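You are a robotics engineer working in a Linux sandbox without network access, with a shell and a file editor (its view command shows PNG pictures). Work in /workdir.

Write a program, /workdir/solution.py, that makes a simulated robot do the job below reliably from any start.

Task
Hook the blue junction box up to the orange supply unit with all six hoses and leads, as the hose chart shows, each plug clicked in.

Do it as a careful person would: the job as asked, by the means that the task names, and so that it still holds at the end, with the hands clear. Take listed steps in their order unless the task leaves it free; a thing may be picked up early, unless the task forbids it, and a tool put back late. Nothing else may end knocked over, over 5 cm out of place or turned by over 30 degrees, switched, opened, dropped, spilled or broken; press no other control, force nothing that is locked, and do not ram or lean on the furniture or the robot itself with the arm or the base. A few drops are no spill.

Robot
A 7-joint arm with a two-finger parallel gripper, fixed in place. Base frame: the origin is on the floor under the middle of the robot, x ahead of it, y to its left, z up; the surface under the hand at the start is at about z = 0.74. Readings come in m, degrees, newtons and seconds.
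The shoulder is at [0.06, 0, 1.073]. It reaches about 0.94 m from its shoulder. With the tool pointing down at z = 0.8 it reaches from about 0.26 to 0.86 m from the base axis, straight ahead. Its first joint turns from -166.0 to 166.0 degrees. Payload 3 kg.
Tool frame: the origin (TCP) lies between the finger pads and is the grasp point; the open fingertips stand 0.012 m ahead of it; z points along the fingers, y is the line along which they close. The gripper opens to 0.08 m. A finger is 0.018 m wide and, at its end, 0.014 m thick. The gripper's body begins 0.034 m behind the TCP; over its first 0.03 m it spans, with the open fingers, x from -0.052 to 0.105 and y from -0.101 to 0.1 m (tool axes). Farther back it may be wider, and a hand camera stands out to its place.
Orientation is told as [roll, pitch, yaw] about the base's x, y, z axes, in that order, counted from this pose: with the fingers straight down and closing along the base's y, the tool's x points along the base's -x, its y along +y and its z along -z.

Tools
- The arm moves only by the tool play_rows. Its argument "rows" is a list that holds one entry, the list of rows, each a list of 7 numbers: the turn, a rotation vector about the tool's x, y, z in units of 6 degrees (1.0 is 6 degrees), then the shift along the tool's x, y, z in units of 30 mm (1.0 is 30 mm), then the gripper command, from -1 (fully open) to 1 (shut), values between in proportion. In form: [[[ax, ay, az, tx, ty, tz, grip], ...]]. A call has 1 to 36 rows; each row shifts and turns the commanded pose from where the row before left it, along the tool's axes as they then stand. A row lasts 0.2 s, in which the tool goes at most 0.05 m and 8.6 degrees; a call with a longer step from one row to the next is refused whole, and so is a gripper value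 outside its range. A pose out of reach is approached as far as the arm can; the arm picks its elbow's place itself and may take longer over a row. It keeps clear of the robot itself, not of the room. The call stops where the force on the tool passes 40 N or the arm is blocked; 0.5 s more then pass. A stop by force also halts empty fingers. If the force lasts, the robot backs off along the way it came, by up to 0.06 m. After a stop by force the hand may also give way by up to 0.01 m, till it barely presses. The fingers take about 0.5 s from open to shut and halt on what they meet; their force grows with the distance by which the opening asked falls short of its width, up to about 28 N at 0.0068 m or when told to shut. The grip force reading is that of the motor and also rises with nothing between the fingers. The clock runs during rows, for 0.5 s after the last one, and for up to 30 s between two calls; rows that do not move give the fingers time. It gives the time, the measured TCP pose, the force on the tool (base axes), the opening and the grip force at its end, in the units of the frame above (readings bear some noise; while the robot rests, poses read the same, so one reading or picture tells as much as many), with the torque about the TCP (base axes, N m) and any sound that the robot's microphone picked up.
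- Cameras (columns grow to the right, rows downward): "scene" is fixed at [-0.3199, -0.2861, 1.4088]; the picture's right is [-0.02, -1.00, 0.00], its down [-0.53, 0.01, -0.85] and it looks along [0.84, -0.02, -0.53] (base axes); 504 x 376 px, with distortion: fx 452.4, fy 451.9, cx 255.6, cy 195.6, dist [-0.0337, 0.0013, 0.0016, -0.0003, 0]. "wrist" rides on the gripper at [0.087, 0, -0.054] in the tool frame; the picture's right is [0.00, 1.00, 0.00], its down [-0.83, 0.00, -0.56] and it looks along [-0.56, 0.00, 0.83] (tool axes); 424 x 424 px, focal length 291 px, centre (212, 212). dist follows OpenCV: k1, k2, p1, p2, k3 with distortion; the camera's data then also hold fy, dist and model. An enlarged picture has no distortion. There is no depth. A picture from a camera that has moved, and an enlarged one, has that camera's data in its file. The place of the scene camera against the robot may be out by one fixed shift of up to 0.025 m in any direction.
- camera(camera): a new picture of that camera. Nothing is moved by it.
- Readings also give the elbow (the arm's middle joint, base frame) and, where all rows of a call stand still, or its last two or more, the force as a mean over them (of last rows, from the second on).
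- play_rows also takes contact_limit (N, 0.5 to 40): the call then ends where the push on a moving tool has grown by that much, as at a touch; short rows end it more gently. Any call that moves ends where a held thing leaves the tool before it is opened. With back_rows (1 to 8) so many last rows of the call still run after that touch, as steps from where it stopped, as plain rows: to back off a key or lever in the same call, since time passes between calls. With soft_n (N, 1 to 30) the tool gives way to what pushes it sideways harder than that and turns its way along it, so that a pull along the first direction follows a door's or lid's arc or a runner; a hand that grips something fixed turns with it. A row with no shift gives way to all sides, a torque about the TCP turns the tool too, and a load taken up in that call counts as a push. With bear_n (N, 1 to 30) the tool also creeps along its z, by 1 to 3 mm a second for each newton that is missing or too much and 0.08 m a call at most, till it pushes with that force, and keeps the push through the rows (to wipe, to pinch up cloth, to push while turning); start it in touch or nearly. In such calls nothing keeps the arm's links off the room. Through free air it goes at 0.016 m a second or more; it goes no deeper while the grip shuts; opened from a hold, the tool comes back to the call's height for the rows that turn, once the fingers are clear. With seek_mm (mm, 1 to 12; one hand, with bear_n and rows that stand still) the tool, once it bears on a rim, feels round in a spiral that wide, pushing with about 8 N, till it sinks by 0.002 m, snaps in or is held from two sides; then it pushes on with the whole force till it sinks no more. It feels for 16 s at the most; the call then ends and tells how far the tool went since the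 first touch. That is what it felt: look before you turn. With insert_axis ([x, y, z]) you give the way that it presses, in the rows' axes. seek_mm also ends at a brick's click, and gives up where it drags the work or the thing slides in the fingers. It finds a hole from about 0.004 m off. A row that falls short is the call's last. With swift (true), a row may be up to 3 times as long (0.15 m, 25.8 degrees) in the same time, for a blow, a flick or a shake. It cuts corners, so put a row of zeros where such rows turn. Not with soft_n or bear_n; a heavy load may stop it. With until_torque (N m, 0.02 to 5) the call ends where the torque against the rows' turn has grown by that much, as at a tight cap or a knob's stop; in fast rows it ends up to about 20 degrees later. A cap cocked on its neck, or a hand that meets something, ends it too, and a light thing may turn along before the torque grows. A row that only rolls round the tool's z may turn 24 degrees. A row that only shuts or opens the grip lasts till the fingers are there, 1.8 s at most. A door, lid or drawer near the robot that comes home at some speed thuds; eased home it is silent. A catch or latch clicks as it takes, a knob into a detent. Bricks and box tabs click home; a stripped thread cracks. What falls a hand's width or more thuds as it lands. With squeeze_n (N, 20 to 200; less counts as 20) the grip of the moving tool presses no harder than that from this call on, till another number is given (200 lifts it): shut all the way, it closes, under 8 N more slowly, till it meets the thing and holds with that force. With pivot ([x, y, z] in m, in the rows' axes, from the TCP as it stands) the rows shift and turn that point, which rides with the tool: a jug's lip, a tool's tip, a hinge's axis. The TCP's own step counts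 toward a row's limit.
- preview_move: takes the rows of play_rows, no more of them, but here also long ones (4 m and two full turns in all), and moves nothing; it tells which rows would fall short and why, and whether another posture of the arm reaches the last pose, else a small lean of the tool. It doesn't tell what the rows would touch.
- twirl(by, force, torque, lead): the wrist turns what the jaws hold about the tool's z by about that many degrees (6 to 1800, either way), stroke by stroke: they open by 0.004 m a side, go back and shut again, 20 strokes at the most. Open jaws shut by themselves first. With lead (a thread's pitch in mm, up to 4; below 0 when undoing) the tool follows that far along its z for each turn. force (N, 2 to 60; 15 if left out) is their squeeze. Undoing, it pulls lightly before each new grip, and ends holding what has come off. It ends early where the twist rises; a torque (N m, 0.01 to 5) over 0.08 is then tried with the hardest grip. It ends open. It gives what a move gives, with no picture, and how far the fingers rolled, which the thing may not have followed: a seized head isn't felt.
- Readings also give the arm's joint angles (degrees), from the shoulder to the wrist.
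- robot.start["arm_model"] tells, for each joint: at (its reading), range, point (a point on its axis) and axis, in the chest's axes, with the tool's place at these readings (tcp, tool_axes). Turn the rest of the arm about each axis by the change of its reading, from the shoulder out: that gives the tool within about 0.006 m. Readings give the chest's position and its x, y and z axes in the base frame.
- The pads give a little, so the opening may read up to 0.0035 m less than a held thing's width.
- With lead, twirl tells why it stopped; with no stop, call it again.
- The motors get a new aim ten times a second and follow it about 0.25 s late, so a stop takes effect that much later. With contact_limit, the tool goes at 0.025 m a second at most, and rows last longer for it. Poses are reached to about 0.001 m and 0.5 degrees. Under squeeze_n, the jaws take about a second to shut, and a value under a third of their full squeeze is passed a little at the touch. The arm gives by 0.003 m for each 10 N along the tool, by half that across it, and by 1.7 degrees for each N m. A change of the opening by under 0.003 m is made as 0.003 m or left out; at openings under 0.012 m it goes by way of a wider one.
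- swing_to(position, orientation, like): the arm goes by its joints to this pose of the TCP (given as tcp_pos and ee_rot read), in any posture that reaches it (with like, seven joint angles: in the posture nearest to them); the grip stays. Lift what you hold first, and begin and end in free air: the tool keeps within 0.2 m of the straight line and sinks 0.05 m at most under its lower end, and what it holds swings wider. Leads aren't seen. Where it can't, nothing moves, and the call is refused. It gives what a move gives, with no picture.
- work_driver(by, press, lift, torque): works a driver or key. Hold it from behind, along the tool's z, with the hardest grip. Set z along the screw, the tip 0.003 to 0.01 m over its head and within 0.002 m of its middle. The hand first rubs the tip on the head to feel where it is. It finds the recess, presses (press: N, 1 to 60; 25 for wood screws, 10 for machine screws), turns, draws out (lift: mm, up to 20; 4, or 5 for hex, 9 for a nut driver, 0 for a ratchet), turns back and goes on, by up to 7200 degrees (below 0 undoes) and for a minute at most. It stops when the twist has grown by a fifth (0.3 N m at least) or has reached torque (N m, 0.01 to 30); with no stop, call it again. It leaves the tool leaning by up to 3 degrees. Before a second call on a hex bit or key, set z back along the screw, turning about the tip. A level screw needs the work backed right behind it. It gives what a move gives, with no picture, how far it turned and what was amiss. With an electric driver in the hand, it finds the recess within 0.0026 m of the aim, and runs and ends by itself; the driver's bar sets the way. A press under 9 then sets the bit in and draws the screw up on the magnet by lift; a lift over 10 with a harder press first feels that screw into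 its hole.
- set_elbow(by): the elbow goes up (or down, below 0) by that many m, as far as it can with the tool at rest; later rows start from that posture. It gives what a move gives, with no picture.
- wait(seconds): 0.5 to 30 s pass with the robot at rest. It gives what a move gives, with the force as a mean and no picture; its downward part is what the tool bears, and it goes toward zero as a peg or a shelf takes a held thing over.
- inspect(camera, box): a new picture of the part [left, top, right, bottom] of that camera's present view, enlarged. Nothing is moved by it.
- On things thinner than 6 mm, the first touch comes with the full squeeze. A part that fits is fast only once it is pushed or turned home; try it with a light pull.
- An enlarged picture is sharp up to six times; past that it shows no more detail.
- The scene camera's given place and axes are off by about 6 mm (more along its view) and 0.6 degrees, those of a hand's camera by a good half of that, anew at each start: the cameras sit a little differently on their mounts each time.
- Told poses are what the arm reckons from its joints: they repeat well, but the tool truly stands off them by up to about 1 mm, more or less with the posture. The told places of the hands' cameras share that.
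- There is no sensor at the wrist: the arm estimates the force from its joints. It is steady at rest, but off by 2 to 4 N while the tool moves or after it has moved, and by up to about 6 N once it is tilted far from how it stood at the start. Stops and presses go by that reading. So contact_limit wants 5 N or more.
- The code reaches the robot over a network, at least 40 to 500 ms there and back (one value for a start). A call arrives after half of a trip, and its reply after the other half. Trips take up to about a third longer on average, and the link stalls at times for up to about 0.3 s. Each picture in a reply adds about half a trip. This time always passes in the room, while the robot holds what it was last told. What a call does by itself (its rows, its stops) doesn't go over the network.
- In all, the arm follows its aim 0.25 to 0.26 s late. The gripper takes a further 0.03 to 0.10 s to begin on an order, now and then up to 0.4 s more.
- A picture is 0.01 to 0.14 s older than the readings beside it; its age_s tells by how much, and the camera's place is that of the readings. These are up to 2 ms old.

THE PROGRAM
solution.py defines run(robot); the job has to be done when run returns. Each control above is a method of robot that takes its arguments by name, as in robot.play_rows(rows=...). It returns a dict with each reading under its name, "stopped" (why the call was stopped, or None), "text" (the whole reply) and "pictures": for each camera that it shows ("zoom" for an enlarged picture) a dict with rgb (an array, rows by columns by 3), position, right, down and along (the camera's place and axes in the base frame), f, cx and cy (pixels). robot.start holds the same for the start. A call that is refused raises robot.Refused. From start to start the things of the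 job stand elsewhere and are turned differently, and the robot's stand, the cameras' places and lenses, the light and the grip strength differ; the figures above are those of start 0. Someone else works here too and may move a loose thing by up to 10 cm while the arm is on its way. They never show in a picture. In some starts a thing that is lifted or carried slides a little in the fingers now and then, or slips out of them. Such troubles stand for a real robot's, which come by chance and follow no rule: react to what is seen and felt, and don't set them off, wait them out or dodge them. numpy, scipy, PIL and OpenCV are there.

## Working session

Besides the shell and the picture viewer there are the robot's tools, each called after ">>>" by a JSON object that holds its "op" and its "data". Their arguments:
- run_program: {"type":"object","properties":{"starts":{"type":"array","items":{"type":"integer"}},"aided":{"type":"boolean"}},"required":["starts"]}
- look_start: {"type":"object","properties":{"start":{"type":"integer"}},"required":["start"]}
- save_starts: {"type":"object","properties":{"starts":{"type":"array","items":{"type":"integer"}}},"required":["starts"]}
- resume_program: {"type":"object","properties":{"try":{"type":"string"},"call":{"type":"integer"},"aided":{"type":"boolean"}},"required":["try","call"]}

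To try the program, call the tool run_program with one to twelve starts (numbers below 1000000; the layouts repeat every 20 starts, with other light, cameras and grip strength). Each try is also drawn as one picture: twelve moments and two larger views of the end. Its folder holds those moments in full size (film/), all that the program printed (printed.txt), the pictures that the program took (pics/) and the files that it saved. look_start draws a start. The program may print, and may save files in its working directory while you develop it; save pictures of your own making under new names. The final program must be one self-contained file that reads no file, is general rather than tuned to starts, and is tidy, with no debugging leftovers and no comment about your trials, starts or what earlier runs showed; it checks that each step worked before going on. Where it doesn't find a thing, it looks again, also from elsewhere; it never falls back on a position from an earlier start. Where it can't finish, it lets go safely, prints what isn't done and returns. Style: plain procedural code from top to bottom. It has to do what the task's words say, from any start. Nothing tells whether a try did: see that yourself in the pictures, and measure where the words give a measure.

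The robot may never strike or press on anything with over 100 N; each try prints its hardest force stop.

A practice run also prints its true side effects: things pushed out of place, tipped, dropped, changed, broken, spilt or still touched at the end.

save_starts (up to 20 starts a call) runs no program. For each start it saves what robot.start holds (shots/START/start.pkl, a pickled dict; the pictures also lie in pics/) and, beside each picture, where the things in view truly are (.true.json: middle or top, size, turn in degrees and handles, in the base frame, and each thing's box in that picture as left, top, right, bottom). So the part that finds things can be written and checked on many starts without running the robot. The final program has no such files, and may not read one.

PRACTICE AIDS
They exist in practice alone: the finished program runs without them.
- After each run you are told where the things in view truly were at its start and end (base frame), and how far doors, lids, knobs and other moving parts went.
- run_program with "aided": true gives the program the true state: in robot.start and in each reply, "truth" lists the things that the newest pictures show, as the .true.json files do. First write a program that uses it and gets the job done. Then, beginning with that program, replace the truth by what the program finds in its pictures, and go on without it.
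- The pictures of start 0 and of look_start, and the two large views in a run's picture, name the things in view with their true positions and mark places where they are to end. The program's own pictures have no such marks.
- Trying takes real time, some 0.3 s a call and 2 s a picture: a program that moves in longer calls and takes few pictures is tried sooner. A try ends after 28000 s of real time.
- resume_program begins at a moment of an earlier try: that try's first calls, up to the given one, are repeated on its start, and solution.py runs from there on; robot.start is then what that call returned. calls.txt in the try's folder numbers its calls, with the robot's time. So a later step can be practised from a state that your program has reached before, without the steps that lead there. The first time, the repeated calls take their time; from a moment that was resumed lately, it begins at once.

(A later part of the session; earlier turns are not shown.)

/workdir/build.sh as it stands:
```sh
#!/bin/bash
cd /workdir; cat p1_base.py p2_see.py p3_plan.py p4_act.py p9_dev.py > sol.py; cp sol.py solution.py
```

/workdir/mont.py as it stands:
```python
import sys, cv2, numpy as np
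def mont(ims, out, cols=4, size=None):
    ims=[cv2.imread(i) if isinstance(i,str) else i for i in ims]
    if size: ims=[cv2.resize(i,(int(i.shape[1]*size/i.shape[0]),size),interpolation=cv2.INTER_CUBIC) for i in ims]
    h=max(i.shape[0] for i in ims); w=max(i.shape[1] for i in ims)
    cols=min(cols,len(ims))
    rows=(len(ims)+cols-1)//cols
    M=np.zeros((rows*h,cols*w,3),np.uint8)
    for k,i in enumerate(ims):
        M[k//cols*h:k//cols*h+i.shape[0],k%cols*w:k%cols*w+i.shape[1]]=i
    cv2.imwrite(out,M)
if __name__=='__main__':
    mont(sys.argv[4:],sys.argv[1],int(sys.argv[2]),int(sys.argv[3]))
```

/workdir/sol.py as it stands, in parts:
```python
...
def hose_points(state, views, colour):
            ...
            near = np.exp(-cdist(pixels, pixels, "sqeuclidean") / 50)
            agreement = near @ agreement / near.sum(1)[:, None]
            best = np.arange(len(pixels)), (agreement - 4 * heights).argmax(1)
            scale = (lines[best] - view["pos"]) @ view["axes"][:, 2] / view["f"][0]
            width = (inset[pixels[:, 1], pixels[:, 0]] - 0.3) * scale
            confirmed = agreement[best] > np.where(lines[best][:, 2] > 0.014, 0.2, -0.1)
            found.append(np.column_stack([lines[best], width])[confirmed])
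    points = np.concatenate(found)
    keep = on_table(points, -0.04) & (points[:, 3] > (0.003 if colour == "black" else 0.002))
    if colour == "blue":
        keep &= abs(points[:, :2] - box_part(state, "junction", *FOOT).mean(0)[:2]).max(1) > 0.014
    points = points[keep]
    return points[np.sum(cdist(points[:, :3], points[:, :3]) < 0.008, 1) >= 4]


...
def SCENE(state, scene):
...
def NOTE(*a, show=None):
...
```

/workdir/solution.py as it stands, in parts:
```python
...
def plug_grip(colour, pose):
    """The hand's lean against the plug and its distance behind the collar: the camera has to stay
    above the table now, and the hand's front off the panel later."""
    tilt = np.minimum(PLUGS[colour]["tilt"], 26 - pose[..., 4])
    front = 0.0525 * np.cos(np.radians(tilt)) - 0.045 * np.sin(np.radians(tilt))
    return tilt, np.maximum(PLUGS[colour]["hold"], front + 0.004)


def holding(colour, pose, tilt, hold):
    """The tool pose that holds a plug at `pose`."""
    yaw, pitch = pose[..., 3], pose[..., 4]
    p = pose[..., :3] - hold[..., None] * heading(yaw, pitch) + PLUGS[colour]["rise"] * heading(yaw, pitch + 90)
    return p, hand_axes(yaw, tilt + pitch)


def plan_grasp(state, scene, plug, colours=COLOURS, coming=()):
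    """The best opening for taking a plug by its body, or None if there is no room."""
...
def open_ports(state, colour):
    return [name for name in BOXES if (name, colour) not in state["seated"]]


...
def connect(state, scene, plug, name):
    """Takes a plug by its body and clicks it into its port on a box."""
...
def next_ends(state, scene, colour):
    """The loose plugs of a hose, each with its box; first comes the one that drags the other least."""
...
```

View /workdir/v/m.png

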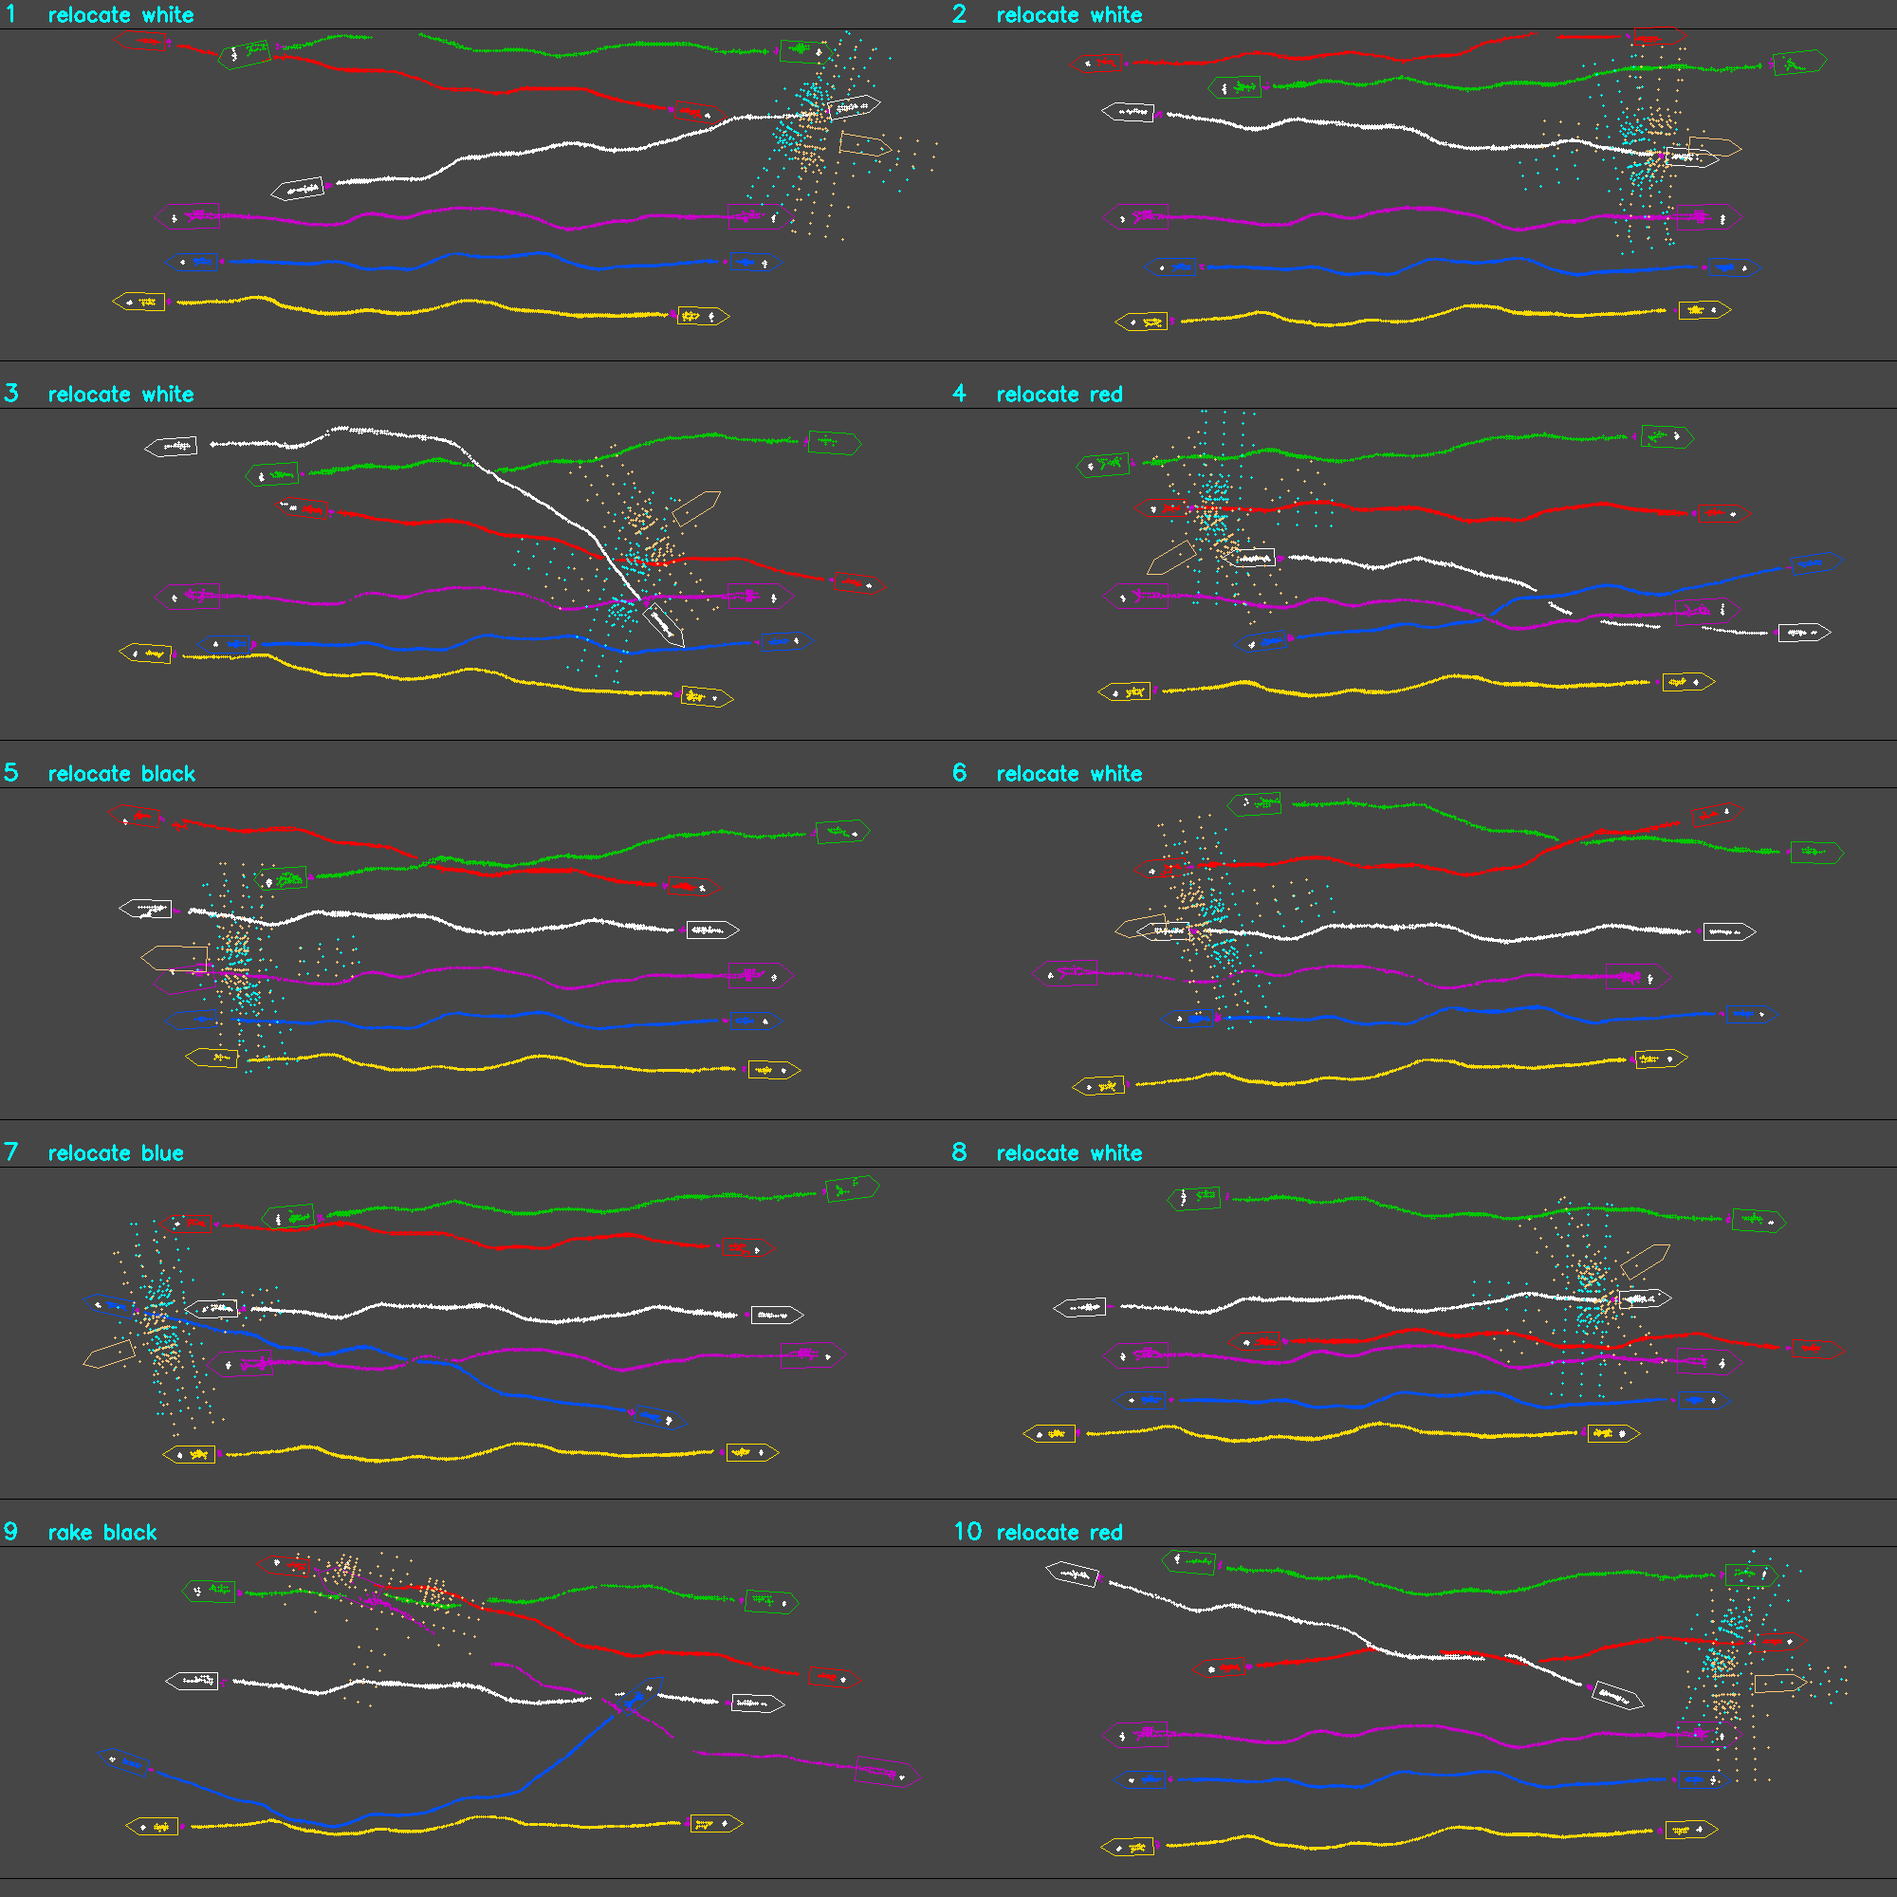

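```bash
cd /workdir; sed -i 's/(points\[:, 3\] > (0.003 if colour == "black" else 0.002))/(points[:, 3] > (0.0025 if colour == "black" else 0.002))/' p2_see.py; sed -i 's/^MAX_STEPS = .*/MAX_STEPS = 9/' p1_base.py; ./build.sh
```

```text
(no output)
```

>>> {"op": "run_program", "data": {"starts": [5,9], "aided": true}}

```text
start 5: the program ran to its end; ended at 403 s after 241 calls; force stops 0; side effects: none; picture: runs/011_start5/film.png
truly, at the start (base frame, m): white air hose middle [0.569, 0.039, 0.744]; white plug middle [0.607, 0.325, 0.748], turned 0.0 degrees; white plug middle [0.528, -0.247, 0.748], turned 1.0 degrees; yellow gas hose middle [0.471, 0.167, 0.744]; yellow plug middle [0.466, 0.458, 0.748], turned 1.0 degrees; yellow plug middle [0.476, -0.124, 0.748], turned 1.0 degrees; green control lead middle [0.72, 0.19, 0.744]; green plug middle [0.704, 0.482, 0.75], turned 3.0 degrees; green plug middle [0.735, -0.101, 0.75], turned 3.0 degrees; blue water hose middle [0.557, 0.027, 0.745]; blue plug middle [0.518, 0.315, 0.748], turned 8.0 degrees; blue plug middle [0.6, -0.261, 0.748], turned 9.0 degrees; red water hose middle [0.657, 0.129, 0.744]; red plug middle [0.659, 0.42, 0.748], turned -1.0 degrees; red plug middle [0.653, -0.163, 0.748], turned -1.0 degrees; black welding lead middle [0.552, 0.15, 0.748]
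truly, at the end (base frame, m): white air hose middle [0.56, 0.041, 0.744]; white plug middle [0.571, 0.329, 0.748], turned 6.0 degrees; white plug middle [0.528, -0.247, 0.748], turned 1.0 degrees; yellow gas hose middle [0.471, 0.167, 0.744]; yellow plug middle [0.466, 0.458, 0.748], turned 1.0 degrees; yellow plug middle [0.476, -0.124, 0.748], turned 1.0 degrees; green control lead middle [0.706, 0.335, 0.745]; green plug middle [0.61, 0.342, 0.75], turned -167.0 degrees; green plug middle [0.745, 0.086, 0.75], turned -3.0 degrees; blue water hose middle [0.556, 0.026, 0.745]; blue plug middle [0.518, 0.315, 0.748], turned 7.0 degrees; blue plug middle [0.601, -0.261, 0.748], turned 10.0 degrees; red water hose middle [0.599, 0.171, 0.746]; red plug middle [0.585, 0.46, 0.748], turned -4.0 degrees; red plug middle [0.669, -0.109, 0.748], turned 24.0 degrees; black welding lead middle [0.55, 0.15, 0.748]
8   0.    ] cost=0.23 step=2 p=[-0.1088 -0.2427  0.0141] yaw=-96.14 tilt=8 flip=0 opening=0.018 to [ -0.132   -0.2795   0.009  297.6158  -0.    ] -2.201
  pinch -7.197e-05 0.0051
--- step 3 call 80 t 126.8 plugs 12 seated 0
  order ['green', 'red', 'white', 'blue', 'black', 'yellow']
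  relocate red [ -0.1372  -0.2853   0.0085 289.4596   0.    ] cost=0.12 step=2 p=[-0.1615 -0.2164  0.0161] yaw=-36.54 tilt=8 flip=0 opening=0.03458 to [ -0.09    -0.2613   0.009  319.4596  -0.    ] -2.603
  pinch 0.0006824 0.0052
--- step 4 call 105 t 166.6 plugs 12 seated 0
  order ['green', 'red', 'white', 'black', 'blue', 'yellow']
  relocate red [-0.1219  0.3157  0.0085 88.2929  0.    ] cost=0.1839 step=2 p=[-0.1252  0.2429  0.0142] yaw=117.4 tilt=8 flip=0 opening=0.03458 to [-0.078   0.2557  0.009  48.2929 -0.    ] -2.114
  pinch -0.0001268 0.0051
--- step 5 call 130 t 211.4 plugs 12 seated 0
  order ['green', 'red', 'white', 'black', 'blue', 'yellow']
  relocate red [-0.0902  0.267   0.0085 63.637   0.    ] cost=0.06 step=2 p=[-0.1226  0.2017  0.0142] yaw=42.77 tilt=8 flip=0 opening=0.02571 to [ -0.162   0.291   0.009 113.637  -0.   ] -2.407
  pinch 0.001199 0.005
--- step 6 call 155 t 254.5 plugs 12 seated 0
  order ['green', 'red', 'white', 'black', 'blue', 'yellow']
  relocate red [ -0.142   -0.3189   0.0085 269.747    0.    ] cost=0.31 step=2 p=[-0.1404 -0.2461  0.0141] yaw=-74 tilt=8 flip=0 opening=0.02571 to [ -0.078   -0.2829   0.009  329.747   -0.    ] -2.253
  pinch 0.001028 0.0051
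--- step 7 call 180 t 295.6 plugs 12 seated 0
  order ['green', 'red', 'white', 'black', 'blue', 'yellow']
  pull red [-0.1468  0.2869  0.0085 89.4163  0.    ] cost=5.23 step=27 p=[-0.1768 -0.0314  0.0161] yaw=70.61 tilt=8 flip=0 opening=0.018 to [-0.1268  0.0286  0.0161]
  pinch 0.0009416 0.0051
--- step 8 call 205 t 336.4 plugs 12 seated 0
  order ['green', 'red', 'white', 'black', 'blue', 'yellow']
  relocate red [ -0.1298  -0.2735   0.0085 268.2851   0.    ] cost=0.31 step=2 p=[-0.1271 -0.2006  0.0147] yaw=-75.25 tilt=8 flip=0 opening=0.02571 to [ -0.06    -0.2375   0.009  328.2851  -0.    ] -2.273
  pinch 0.0007125 0.0052
--- step 9 call 230 t 377.2 plugs 12 seated 0
  order ['green', 'red', 'white', 'black', 'blue', 'yellow']
  relocate green [-0.0615  0.3553  0.0105 94.1066  0.    ] cost=0.9118 step=4 p=[-0.053   0.2579  0.0157] yaw=336.3 tilt=25 flip=180 opening=0.06277 to [-0.06    0.2833  0.011  44.1066 -0.    ] -1.27
  pinch 0.0009845 0.0051
seated 0
real 341.0048837661743

start 9: the program ran to its end; ended at 389 s after 235 calls; force stops 0; side effects: none; picture: runs/011_start9/film.png
truly, at the start (base frame, m): white air hose middle [0.563, 0.175, 0.744]; white plug middle [0.564, 0.466, 0.748], turned 0.0 degrees; white plug middle [0.563, -0.116, 0.748], turned 0.0 degrees; yellow gas hose middle [0.414, 0.245, 0.744]; yellow plug middle [0.4, 0.536, 0.748], turned 3.0 degrees; yellow plug middle [0.429, -0.045, 0.748], turned 3.0 degrees; green control lead middle [0.672, 0.081, 0.745]; green plug middle [0.698, 0.372, 0.751], turned -7.0 degrees; green plug middle [0.645, -0.209, 0.75], turned -2.0 degrees; blue water hose middle [0.473, 0.15, 0.744]; blue plug middle [0.471, 0.442, 0.748], turned 1.0 degrees; blue plug middle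 [0.476, -0.141, 0.748], turned 0.0 degrees; red water hose middle [0.643, 0.181, 0.745]; red plug middle [0.63, 0.471, 0.748], turned 4.0 degrees; red plug middle [0.686, -0.105, 0.748], turned 14.0 degrees; black welding lead middle [0.516, 0.276, 0.745]
truly, at the end (base frame, m): white air hose middle [0.564, 0.216, 0.744]; white plug middle [0.575, 0.507, 0.748], turned 2.0 degrees; white plug middle [0.53, -0.073, 0.748], turned -9.0 degrees; yellow gas hose middle [0.414, 0.245, 0.744]; yellow plug middle [0.4, 0.536, 0.748], turned 3.0 degrees; yellow plug middle [0.429, -0.045, 0.748], turned 3.0 degrees; green control lead middle [0.587, 0.105, 0.744]; green plug middle [0.642, 0.392, 0.75], turned -10.0 degrees; green plug middle [0.522, -0.179, 0.75], turned -15.0 degrees; blue water hose middle [0.471, 0.15, 0.744]; blue plug middle [0.471, 0.442, 0.748], turned 1.0 degrees; blue plug middle [0.476, -0.141, 0.748], turned 0.0 degrees; red water hose middle [0.521, 0.129, 0.749]; red plug middle [0.552, 0.411, 0.75], turned 173.0 degrees; red plug middle [0.551, -0.158, 0.749], turned 2.0 degrees; black welding lead middle [0.518, 0.275, 0.745]
  relocate red [-0.0865  0.291   0.0085 93.9241  0.    ] cost=1.062 step=5 p=[-0.0823  0.1883  0.0141] yaw=32.06 tilt=8 flip=0 opening=0.06277 to [ -0.174    0.255    0.009  103.9241  -0.    ] -0.505
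  pinch 0.0004998 0.005
  STOP 114 play_rows stopped in row 8: the force on the tool changed by as much as was asked; the commanded pose now lies on the row's line, as far along as the tool got [-0.6, 0.0, 0.5] [-6.2, 51.6, 39.6, 109.0, -43.1, 33.4, -45.5]
--- step 5 call 130 t 211.2 plugs 12 seated 0
  order ['green', 'red', 'white', 'black', 'blue', 'yellow']
  pull red [ -0.0128  -0.3433   0.0085 294.4778   0.    ] cost=1.592 step=7 p=[-0.0562 -0.2288  0.0196] yaw=-26.74 tilt=25 flip=0 opening=0.04689 to [-0.1362 -0.2288  0.0196]
  pinch -0.00171 0.0053
--- step 6 call 155 t 251.4 plugs 12 seated 0
  order ['green', 'white', 'red', 'black', 'blue', 'yellow']
  relocate red [ -0.0362  -0.3027   0.0085 325.6228   0.    ] cost=0.7265 step=4 p=[-0.1115 -0.2488  0.0201] yaw=20.99 tilt=25 flip=0 opening=0.06277 to [ -0.138   -0.3627   0.009  275.6228  -0.    ] -1.737
  pinch -0.001634 0.0053
  STOP 164 play_rows stopped in row 8: the force on the tool changed by as much as was asked; the commanded pose now lies on the row's line, as far along as the tool got [-1.0, 0.1, 2.7] [64.1, 61.2, -55.6, 129.3, 57.8, 27.5, 52.4]
--- step 7 call 180 t 295.0 plugs 12 seated 0
  order ['green', 'white', 'red', 'black', 'blue', 'yellow']
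  rake green [ -0.1032  -0.4441   0.0105 292.8561   0.    ] [-0.052   0.1277  0.0158]
  rake -0.0001425 [-0.7, 0.7, -0.1]
  raked [2.0, 1.1, 1.3]
--- step 8 call 199 t 327.3 plugs 12 seated 0
  order ['green', 'white', 'red', 'black', 'blue', 'yellow']
  pull green [ -0.1031  -0.4442   0.0105 292.8341   0.    ] cost=5.19 step=26 p=[-0.162  -0.1373  0.0191] yaw=-75.72 tilt=16 flip=0 opening=0.02571 to [-0.112  -0.0773  0.0191]
  pinch -2.209e-05 0.0053
--- step 9 call 224 t 367.5 plugs 12 seated 0
  order ['green', 'white', 'red', 'black', 'blue', 'yellow']
  relocate red [ -0.0862  -0.3528   0.0085 293.9002   0.    ] cost=0.3 step=2 p=[-0.1165 -0.2865  0.0189] yaw=80.18 tilt=8 flip=180 opening=0.03458 to [ -0.18    -0.3768   0.009  263.9002  -0.    ] -2.195
  pinch 4.125e-05 0.0053
  STOP 233 play_rows stopped in row 7: the force on the tool changed by as much as was asked; the commanded pose now lies on the row's line, as far along as the tool got [0.8, 0.6, 0.4] [53.0, 56.9, -62.7, 128.8, 81.0, 56.7, -149.3]
seated 0
real 338.28876638412476
```

```bash
cd /workdir; cat > tops.sh <<'E'
#!/bin/bash
# tops.sh RUN [first last]
f=$(ls runs/$1/top*.png | sed -n "${2:-1},${3:-12}p"); python3 mont.py v/m.png 2 ${4:-340} $f
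E
chmod +x tops.sh; ./tops.sh 011_start5; head -8 runs/011_start5/printed.txt | cut -c1-250
```

```text
--- step 1 call 30 t 41.3 plugs 12 seated 0
  order ['green', 'red', 'white', 'blue', 'black', 'yellow']
  relocate red [-0.1044  0.2903  0.0085 89.1384  0.    ] cost=0.23 step=2 p=[-0.1055  0.2173  0.0143] yaw=87.26 tilt=8 flip=0 opening=0.018 to [ -0.162    0.2783   0.009  129.1384  -0.    ] -2.438
  pinch -0.0006137 0.0051
--- step 2 call 55 t 85.8 plugs 12 seated 0
  order ['green', 'red', 'white', 'blue', 'black', 'yellow']
  relocate red [ -0.1125  -0.3155   0.0085 267.6158   0.    ] cost=0.23 step=2 p=[-0.1088 -0.2427  0.0141] yaw=-96.14 tilt=8 flip=0 opening=0.018 to [ -0.132   -0.2795   0.009  297.6158  -0.    ] -2.201
  pinch -7.197e-05 0.0051
```

View /workdir/v/m.png

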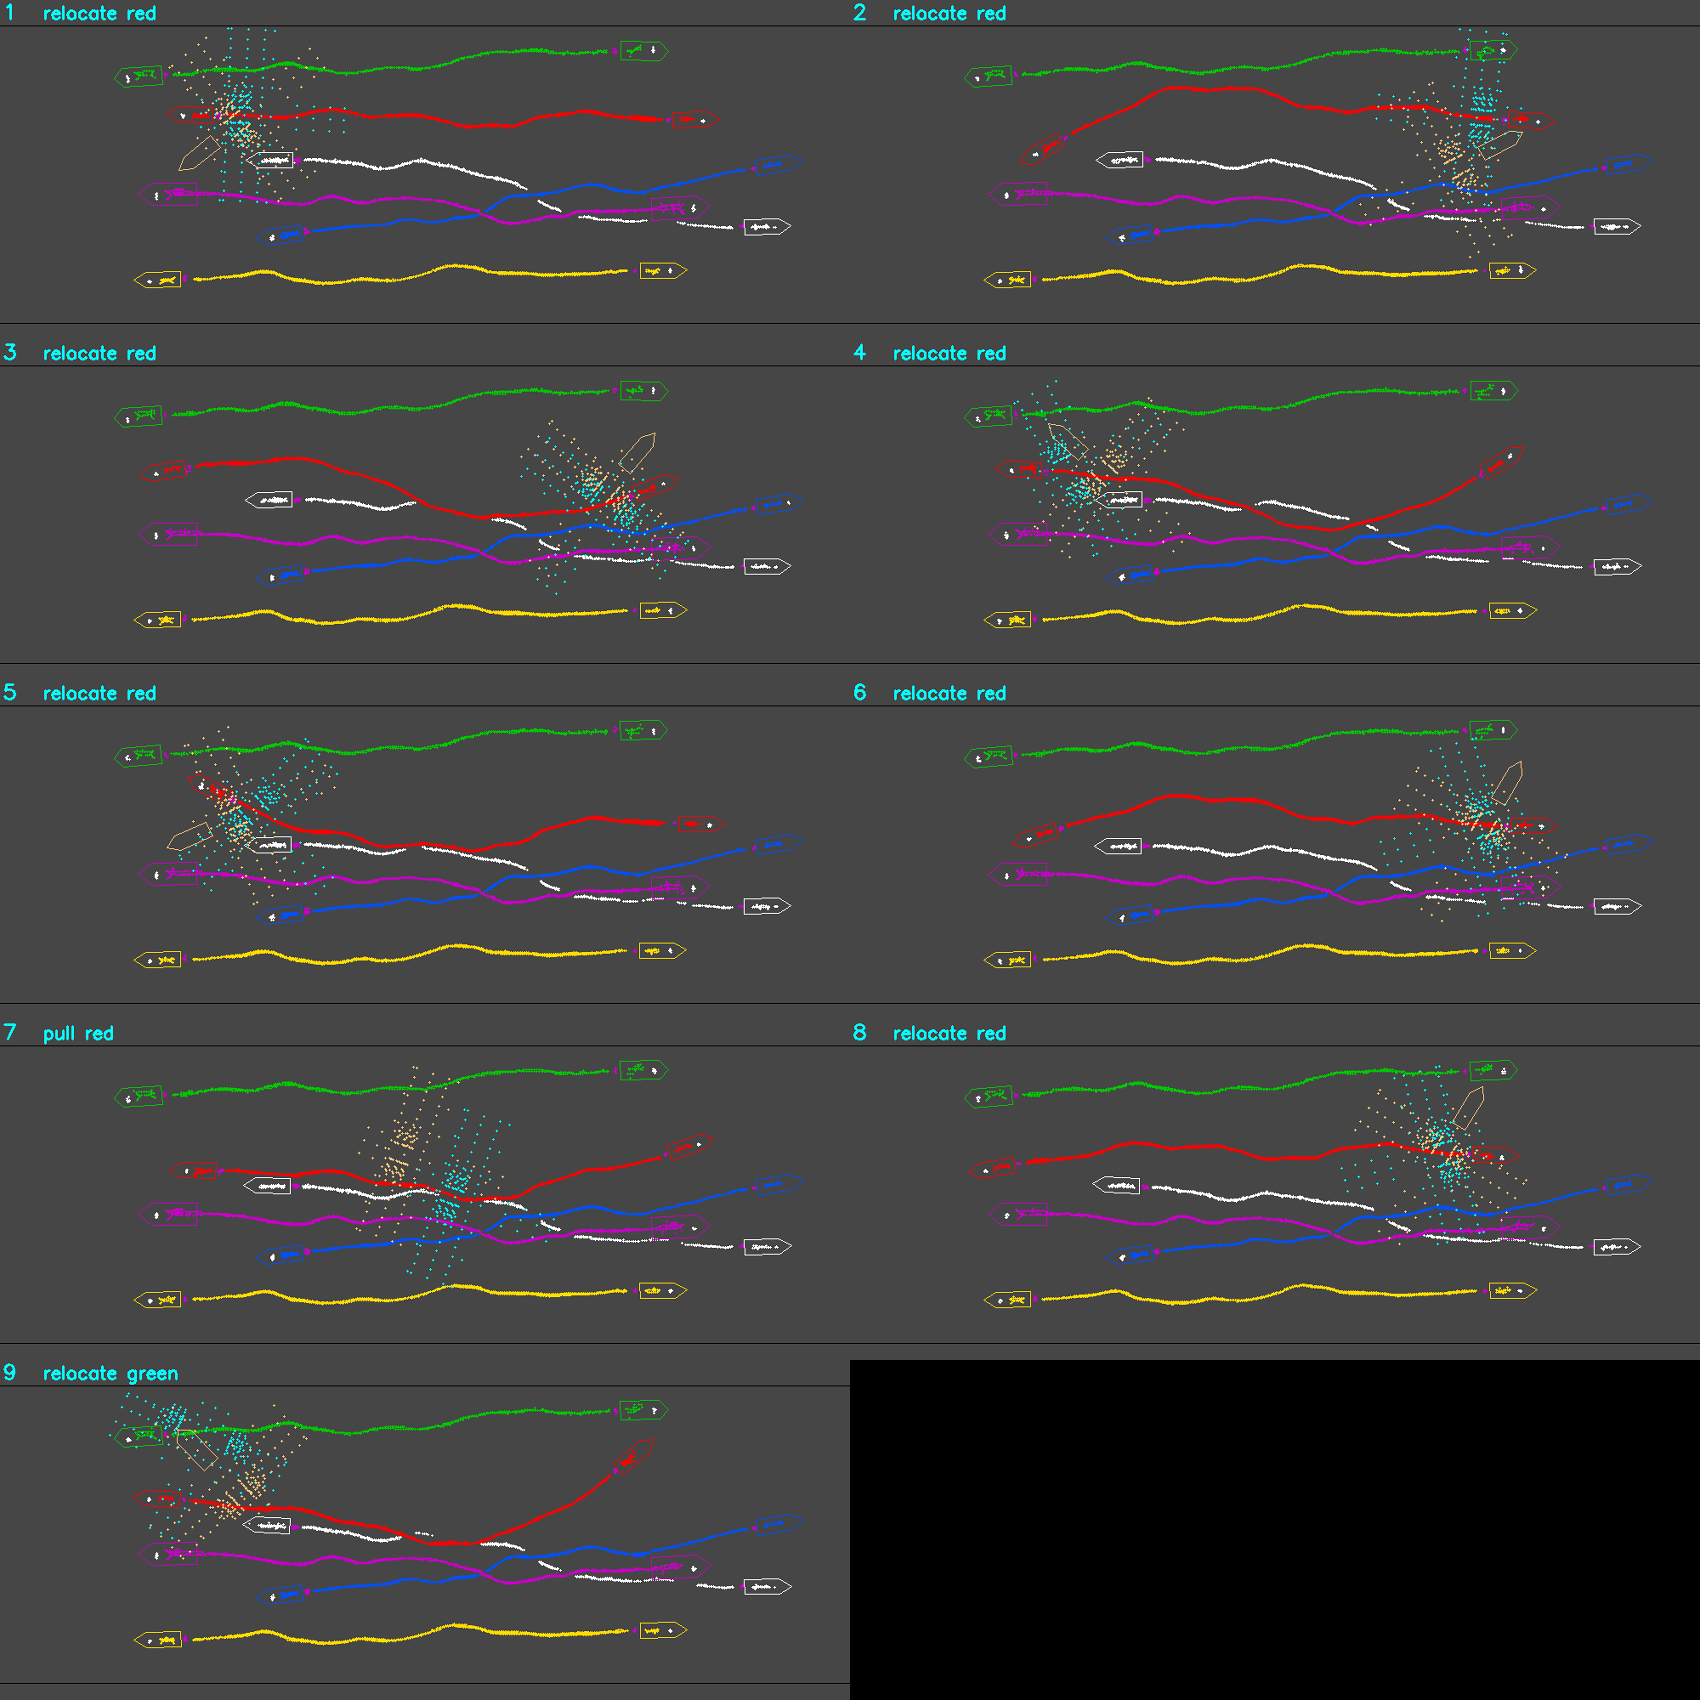

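```bash
cd /workdir
./build.sh; cat >> solution.py <<'E'

MAX_STEPS = 9
def take_step(state, scene):
    for colour in ("white","green","red","black","blue","yellow"):
        for plug, name in next_ends(state, scene, colour):
            if plan_grasp(state, scene, plug):
                NOTE("connect", colour, name, plug["pose"], show=(None, holding(colour, plug["pose"], *plug_grip(colour, plug["pose"])), None))
                NOTE("result", connect(state, scene, plug, name))
                return True
            if len(open_ports(state, colour)) == 2: break
    return False
E
```

```text
(no output)
```

>>> {"op": "run_program", "data": {"starts": [2,9,7,12], "aided": true}}

```text
start 2: the program ran to its end; ended at 232 s after 126 calls; force stops 1, the hardest at 40 N; side effects: none; picture: runs/012_start2/film.png
truly, at the start (base frame, m): white air hose middle [0.554, 0.263, 0.744]; white plug middle [0.578, 0.553, 0.748], turned -5.0 degrees; white plug middle [0.53, -0.027, 0.748], turned -5.0 degrees; yellow gas hose middle [0.362, 0.249, 0.744]; yellow plug middle [0.356, 0.54, 0.748], turned 1.0 degrees; yellow plug middle [0.368, -0.042, 0.748], turned 1.0 degrees; green control lead middle [0.613, 0.15, 0.744]; green plug middle [0.604, 0.442, 0.75], turned 1.0 degrees; green plug middle [0.629, -0.142, 0.75], turned 6.0 degrees; blue water hose middle [0.413, 0.218, 0.744]; blue plug middle [0.414, 0.51, 0.748], turned 0.0 degrees; blue plug middle [0.414, -0.073, 0.748], turned 0.0 degrees; red water hose middle [0.641, 0.297, 0.744]; red plug middle [0.629, 0.588, 0.748], turned 0.0 degrees; red plug middle [0.656, 0.006, 0.748], turned 2.0 degrees; black welding lead middle [0.465, 0.25, 0.745]
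truly, at the end (base frame, m): white air hose middle [0.554, 0.263, 0.744]; white plug middle [0.578, 0.553, 0.748], turned -5.0 degrees; white plug middle [0.53, -0.027, 0.748], turned -5.0 degrees; yellow gas hose middle [0.362, 0.249, 0.744]; yellow plug middle [0.356, 0.54, 0.748], turned 1.0 degrees; yellow plug middle [0.368, -0.042, 0.748], turned 1.0 degrees; green control lead middle [0.613, 0.15, 0.744]; green plug middle [0.604, 0.442, 0.75], turned 1.0 degrees; green plug middle [0.629, -0.142, 0.75], turned 6.0 degrees; blue water hose middle [0.404, 0.216, 0.744]; blue plug middle [0.414, 0.508, 0.748], turned 0.0 degrees; blue plug middle [0.412, -0.073, 0.748], turned 9.0 degrees; red water hose middle [0.641, 0.297, 0.744]; red plug middle [0.629, 0.588, 0.748], turned 0.0 degrees; red plug middle [0.656, 0.006, 0.748], turned 2.0 degrees; black welding lead middle [0.507, 0.138, 0.77]
--- step 1 call 30 t 48.1 plugs 12 seated 0
  connect black supply [-0.1988  0.3215  0.0125 90.664   0.    ]
  close black [-0.1986  0.3243  0.0126 95.314  10.6156] 0.842 was [-0.1988  0.3215  0.0125 90.664   0.    ]
  grasp 8.524e-05 0.0227 0.041 15 0.046
  before [-1.9, -0.1, -0.3] 0.0224
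  STOP 43 play_rows stopped in row 14: the force on the tool changed by as much as was asked; the commanded pose now lies on the row's line, as far along as the tool got [-1.5, -0.5, -1.1] [52.1, 38.4, -21.3, 116.1, 15.7, 15.9, 21.7]
  touch 0.00147 [-1.5, -0.5, -1.1] 
  HEARD 44 snap
  push [0.0042 0.0009 0.0007] [-19.2, -1.4, 3.3] snap
  result True
--- step 2 call 61 t 106.6 plugs 11 seated 1
  connect black junction [ -0.1821  -0.3866   0.0125 292.4478   0.    ]
  close black [ -0.1797  -0.3889   0.0058 295.5531  -4.1251] 0.7224 was [ -0.1821  -0.3866   0.0125 292.4478   0.    ]
  grasp -0.0008148 0.0224 0.041 15 0.046
  before [-2.0, 0.4, -1.1] 0.0224
  STOP 74 play_rows stopped in row 10: the force on the tool changed by as much as was asked; the commanded pose now lies on the row's line, as far along as the tool got [-2.6, 0.2, -1.5] [-13.1, 27.5, 6.5, 135.1, -19.2, 2.7, 11.5]
  touch 0.01076 [-2.6, 0.2, -1.5] 
  STOP 75 play_rows stopped in row 9: the force on the tool changed by as much as was asked; the commanded pose now lies on the row's line, as far along as the tool got [-2.7, 0.1, -0.6] [-13.2, 27.6, 6.6, 134.8, -19.1, 3.2, 11.3]
  push [-0.0106 -0.0007 -0.0013] [-2.7, 0.1, -0.6] 
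  result False
--- step 3 call 95 t 172.3 plugs 11 seated 1
  connect black junction [ -0.1825  -0.3871   0.0125 294.1767   0.    ]
  close black [ -0.1796  -0.3895   0.0057 297.2993  -4.4482] 0.7213 was [ -0.1825  -0.3871   0.0125 294.1767   0.    ]
  grasp 0.0004852 0.0227 0.041 15 0.046
  before [-2.3, 0.5, -1.7] 0.0227
  STOP 108 play_rows stopped in row 14: the force on the tool changed by as much as was asked; the commanded pose now lies on the row's line, as far along as the tool got [-1.4, -1.0, 0.7] [-16.1, 28.7, 9.0, 132.4, -25.6, 4.7, 16.2]
  touch -0.0001386 [-1.4, -1.0, 0.7] 
  HEARD 109 snap
  push [0.0057 0.0013 0.0005] [-13.6, -1.7, 4.1] snap
  result True
--- step 4 call 126 t 231.0 plugs 10 seated 2
seated 2
real 124.76433300971985

start 9: the program ran to its end; ended at 92 s after 61 calls; force stops 0; side effects: none; picture: runs/012_start9/film.png
truly, at the start (base frame, m): white air hose middle [0.563, 0.175, 0.744]; white plug middle [0.564, 0.466, 0.748], turned 0.0 degrees; white plug middle [0.563, -0.116, 0.748], turned 0.0 degrees; yellow gas hose middle [0.414, 0.245, 0.744]; yellow plug middle [0.4, 0.536, 0.748], turned 3.0 degrees; yellow plug middle [0.429, -0.045, 0.748], turned 3.0 degrees; green control lead middle [0.672, 0.081, 0.745]; green plug middle [0.698, 0.372, 0.751], turned -7.0 degrees; green plug middle [0.645, -0.209, 0.75], turned -2.0 degrees; blue water hose middle [0.473, 0.15, 0.744]; blue plug middle [0.471, 0.442, 0.748], turned 1.0 degrees; blue plug middle [0.476, -0.141, 0.748], turned 0.0 degrees; red water hose middle [0.643, 0.181, 0.745]; red plug middle [0.63, 0.471, 0.748], turned 4.0 degrees; red plug middle [0.686, -0.105, 0.748], turned 14.0 degrees; black welding lead middle [0.516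, 0.276, 0.745]
truly, at the end (base frame, m): white air hose middle [0.563, 0.175, 0.744]; white plug middle [0.564, 0.466, 0.748], turned 0.0 degrees; white plug middle [0.563, -0.116, 0.748], turned 0.0 degrees; yellow gas hose middle [0.414, 0.245, 0.744]; yellow plug middle [0.4, 0.536, 0.748], turned 3.0 degrees; yellow plug middle [0.429, -0.045, 0.748], turned 3.0 degrees; green control lead middle [0.672, 0.081, 0.745]; green plug middle [0.698, 0.372, 0.751], turned -7.0 degrees; blue water hose middle [0.462, 0.15, 0.744]; blue plug middle [0.471, 0.441, 0.748], turned 1.0 degrees; blue plug middle [0.476, -0.14, 0.748], turned 10.0 degrees; red water hose middle [0.643, 0.181, 0.745]; red plug middle [0.63, 0.471, 0.748], turned 4.0 degrees; black welding lead middle [0.513, 0.099, 0.758]; black plug middle [0.692, 0.255, 0.795], turned -90.0 degrees; black plug middle [0.535, -0.167, 0.752], turned 25.0 degrees
--- step 1 call 30 t 40.8 plugs 12 seated 0
  connect black supply [-0.196   0.3966  0.0125 90.7766  0.    ]
  close black [-0.1971  0.3989  0.0129 95.2995 11.5814] 0.85 was [-0.196   0.3966  0.0125 90.7766  0.    ]
  grasp -4.319e-05 0.0224 0.041 15 0.046
  before [0.6, 0.9, -1.0] 0.0224
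  STOP 43 play_rows stopped in row 8: the force on the tool changed by as much as was asked; the commanded pose now lies on the row's line, as far along as the tool got [-0.2, 1.6, -0.9] [38.3, 38.4, -14.1, 113.9, 6.4, 15.1, 22.2]
  touch 0.01237 [-0.2, 1.6, -0.9] 
  STOP 44 play_rows stopped in row 10: it sank and bears again, or is held from two sides; the commanded pose is now the measured one [-2.0, 1.8, 0.4] [36.7, 39.8, -13.4, 110.3, 6.3, 17.8, 21.1]
  HEARD 44 snap
  seek [0.0027 0.0002 0.0012] [-2.0, 1.8, 0.4] snap
  result True
--- step 2 call 61 t 91.9 plugs 11 seated 1
seated 1
real 50.41895794868469

start 7: the program ran to its end; ended at 252 s after 126 calls; force stops 0; side effects: none; picture: runs/012_start7/film.png
truly, at the start (base frame, m): white air hose middle [0.574, 0.296, 0.744]; white plug middle [0.583, 0.587, 0.748], turned -2.0 degrees; white plug middle [0.565, 0.005, 0.748], turned -2.0 degrees; yellow gas hose middle [0.423, 0.231, 0.744]; yellow plug middle [0.429, 0.522, 0.748], turned -1.0 degrees; yellow plug middle [0.417, -0.06, 0.748], turned -1.0 degrees; green control lead middle [0.646, 0.157, 0.746]; green plug middle [0.62, 0.449, 0.75], turned 3.0 degrees; green plug middle [0.668, -0.133, 0.75], turned 3.0 degrees; blue water hose middle [0.469, 0.25, 0.744]; blue plug middle [0.469, 0.542, 0.748], turned 0.0 degrees; blue plug middle [0.469, -0.042, 0.748], turned 0.0 degrees; red water hose middle [0.645, 0.313, 0.744]; red plug middle [0.681, 0.603, 0.748], turned -5.0 degrees; red plug middle [0.612, 0.024, 0.748], turned -3.0 degrees; black welding lead middle [0.515, 0.25, 0.745]
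truly, at the end (base frame, m): white air hose middle [0.574, 0.296, 0.744]; white plug middle [0.583, 0.587, 0.748], turned -2.0 degrees; yellow gas hose middle [0.423, 0.231, 0.744]; yellow plug middle [0.429, 0.522, 0.748], turned -1.0 degrees; yellow plug middle [0.417, -0.06, 0.748], turned -1.0 degrees; green control lead middle [0.646, 0.157, 0.746]; green plug middle [0.62, 0.449, 0.75], turned 3.0 degrees; blue water hose middle [0.459, 0.25, 0.744]; blue plug middle [0.469, 0.541, 0.748], turned 0.0 degrees; blue plug middle [0.465, -0.039, 0.748], turned 10.0 degrees; red water hose middle [0.645, 0.313, 0.744]; red plug middle [0.681, 0.603, 0.748], turned -5.0 degrees; black welding lead middle [0.557, 0.138, 0.77]
--- step 1 call 30 t 53.5 plugs 12 seated 0
  connect black supply [-0.1993  0.3221  0.0125 91.0103  0.    ]
  close black [-0.1987  0.3249  0.0111 94.4274  8.497 ] 0.8454 was [-0.1993  0.3221  0.0125 91.0103  0.    ]
  grasp 0.001076 0.0224 0.041 15 0.046
  before [-0.6, -1.3, -0.6] 0.0224
  STOP 43 play_rows stopped in row 14: the force on the tool changed by as much as was asked; the commanded pose now lies on the row's line, as far along as the tool got [0.6, 0.5, 0.0] [45.2, 42.8, -17.9, 106.2, 11.7, 20.0, 22.3]
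  touch 0.002297 [0.6, 0.5, 0.0] 
  HEARD 44 snap
  push [0.0032 0.0012 0.0011] [-20.6, -2.9, 3.7] snap
  result True
--- step 2 call 61 t 116.9 plugs 11 seated 1
  connect black junction [ -0.1798  -0.3902   0.0125 291.5994   0.    ]
  close black [ -0.1763  -0.3942   0.0055 294.3739  -4.6147] 0.7285 was [ -0.1798  -0.3902   0.0125 291.5994   0.    ]
  grasp 0.001176 0.0225 0.041 15 0.046
  before [-1.0, -1.3, 0.8] 0.0225
  STOP 74 play_rows stopped in row 10: the force on the tool changed by as much as was asked; the commanded pose now lies on the row's line, as far along as the tool got [-3.1, -2.2, 0.7] [-15.7, 32.6, 10.0, 124.6, -22.1, 8.9, 13.7]
  touch 0.01134 [-3.1, -2.2, 0.7] 
  STOP 75 play_rows stopped in row 8: the force on the tool changed by as much as was asked; the commanded pose now lies on the row's line, as far along as the tool got [-3.5, -1.5, 1.3] [-15.8, 32.6, 10.0, 124.6, -22.0, 9.0, 13.6]
  push [-0.0113 -0.0004 -0.0003] [-3.5, -1.5, 1.3] 
  result False
--- step 3 call 95 t 187.1 plugs 11 seated 1
  connect black junction [ -0.1769  -0.3909   0.0125 294.2128   0.    ]
  close black [ -0.1737  -0.3943   0.0056 296.9995  -4.9212] 0.7268 was [ -0.1769  -0.3909   0.0125 294.2128   0.    ]
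  grasp 0.0005763 0.0223 0.041 15 0.046
  before [-1.6, -2.2, -1.1] 0.0223
  STOP 108 play_rows stopped in row 9: the force on the tool changed by as much as was asked; the commanded pose now lies on the row's line, as far along as the tool got [-0.6, -2.1, -0.5] [-25.3, 34.4, 18.3, 122.8, -37.9, 11.9, 24.8]
  touch 0.009536 [-0.6, -2.1, -0.5] 
  HEARD 109 snap
  push [0.0056 0.0012 0.0006] [-16.0, -3.1, 3.0] snap
  result True
--- step 4 call 126 t 251.4 plugs 10 seated 2
seated 2
real 130.3488895893097

start 12: the program ran to its end; ended at 111 s after 61 calls; force stops 0; side effects: none; picture: runs/012_start12/film.png
truly, at the start (base frame, m): white air hose middle [0.571, 0.213, 0.744]; white plug middle [0.567, 0.504, 0.748], turned 1.0 degrees; white plug middle [0.576, -0.078, 0.748], turned 1.0 degrees; yellow gas hose middle [0.434, 0.246, 0.744]; yellow plug middle [0.434, 0.537, 0.748], turned 0.0 degrees; yellow plug middle [0.434, -0.045, 0.748], turned 0.0 degrees; green control lead middle [0.67, 0.093, 0.744]; green plug middle [0.682, 0.385, 0.75], turned -2.0 degrees; green plug middle [0.657, -0.199, 0.75], turned -2.0 degrees; blue water hose middle [0.469, 0.15, 0.744]; blue plug middle [0.469, 0.442, 0.748], turned 0.0 degrees; blue plug middle [0.469, -0.142, 0.748], turned 0.0 degrees; red water hose middle [0.534, 0.03, 0.744]; red plug middle [0.531, 0.321, 0.748], turned 0.0 degrees; red plug middle [0.523, -0.261, 0.748], turned -3.0 degrees; black welding lead middle [0.515, 0.15, 0.745]
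truly, at the end (base frame, m): white air hose middle [0.571, 0.213, 0.744]; white plug middle [0.567, 0.504, 0.748], turned 1.0 degrees; white plug middle [0.576, -0.078, 0.748], turned 1.0 degrees; yellow gas hose middle [0.434, 0.246, 0.744]; yellow plug middle [0.434, 0.537, 0.748], turned 0.0 degrees; yellow plug middle [0.434, -0.045, 0.748], turned 0.0 degrees; green control lead middle [0.67, 0.093, 0.744]; green plug middle [0.682, 0.385, 0.75], turned -2.0 degrees; green plug middle [0.657, -0.199, 0.75], turned -2.0 degrees; blue water hose middle [0.459, 0.149, 0.744]; blue plug middle [0.469, 0.441, 0.748], turned 0.0 degrees; blue plug middle [0.466, -0.14, 0.748], turned 11.0 degrees; red water hose middle [0.534, 0.03, 0.744]; red plug middle [0.531, 0.321, 0.748], turned 1.0 degrees; red plug middle [0.526, -0.262, 0.748], turned -3.0 degrees; black welding lead middle [0.509, 0.054, 0.757]
--- step 1 call 30 t 49.8 plugs 12 seated 0
  connect black supply [-0.199   0.3217  0.0125 90.5013  0.    ]
  close black [-0.1982  0.3251  0.0092 91.4287  3.5154] 0.8295 was [-0.199   0.3217  0.0125 90.5013  0.    ]
  grasp 0.0002011 0.0224 0.041 15 0.046
  before [3.0, 0.6, -0.6] 0.0224
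  STOP 43 play_rows stopped in row 9: the force on the tool changed by as much as was asked; the commanded pose now lies on the row's line, as far along as the tool got [1.5, 0.7, 0.7] [55.6, 43.2, -33.3, 114.5, 46.4, 19.7, -10.7]
  touch 0.01124 [1.5, 0.7, 0.7] 
  HEARD 44 snap
  push [0.0041 0.0006 0.0006] [-14.8, -0.1, 3.6] snap
  result True
--- step 2 call 61 t 110.6 plugs 11 seated 1
seated 1
real 56.99851131439209
```

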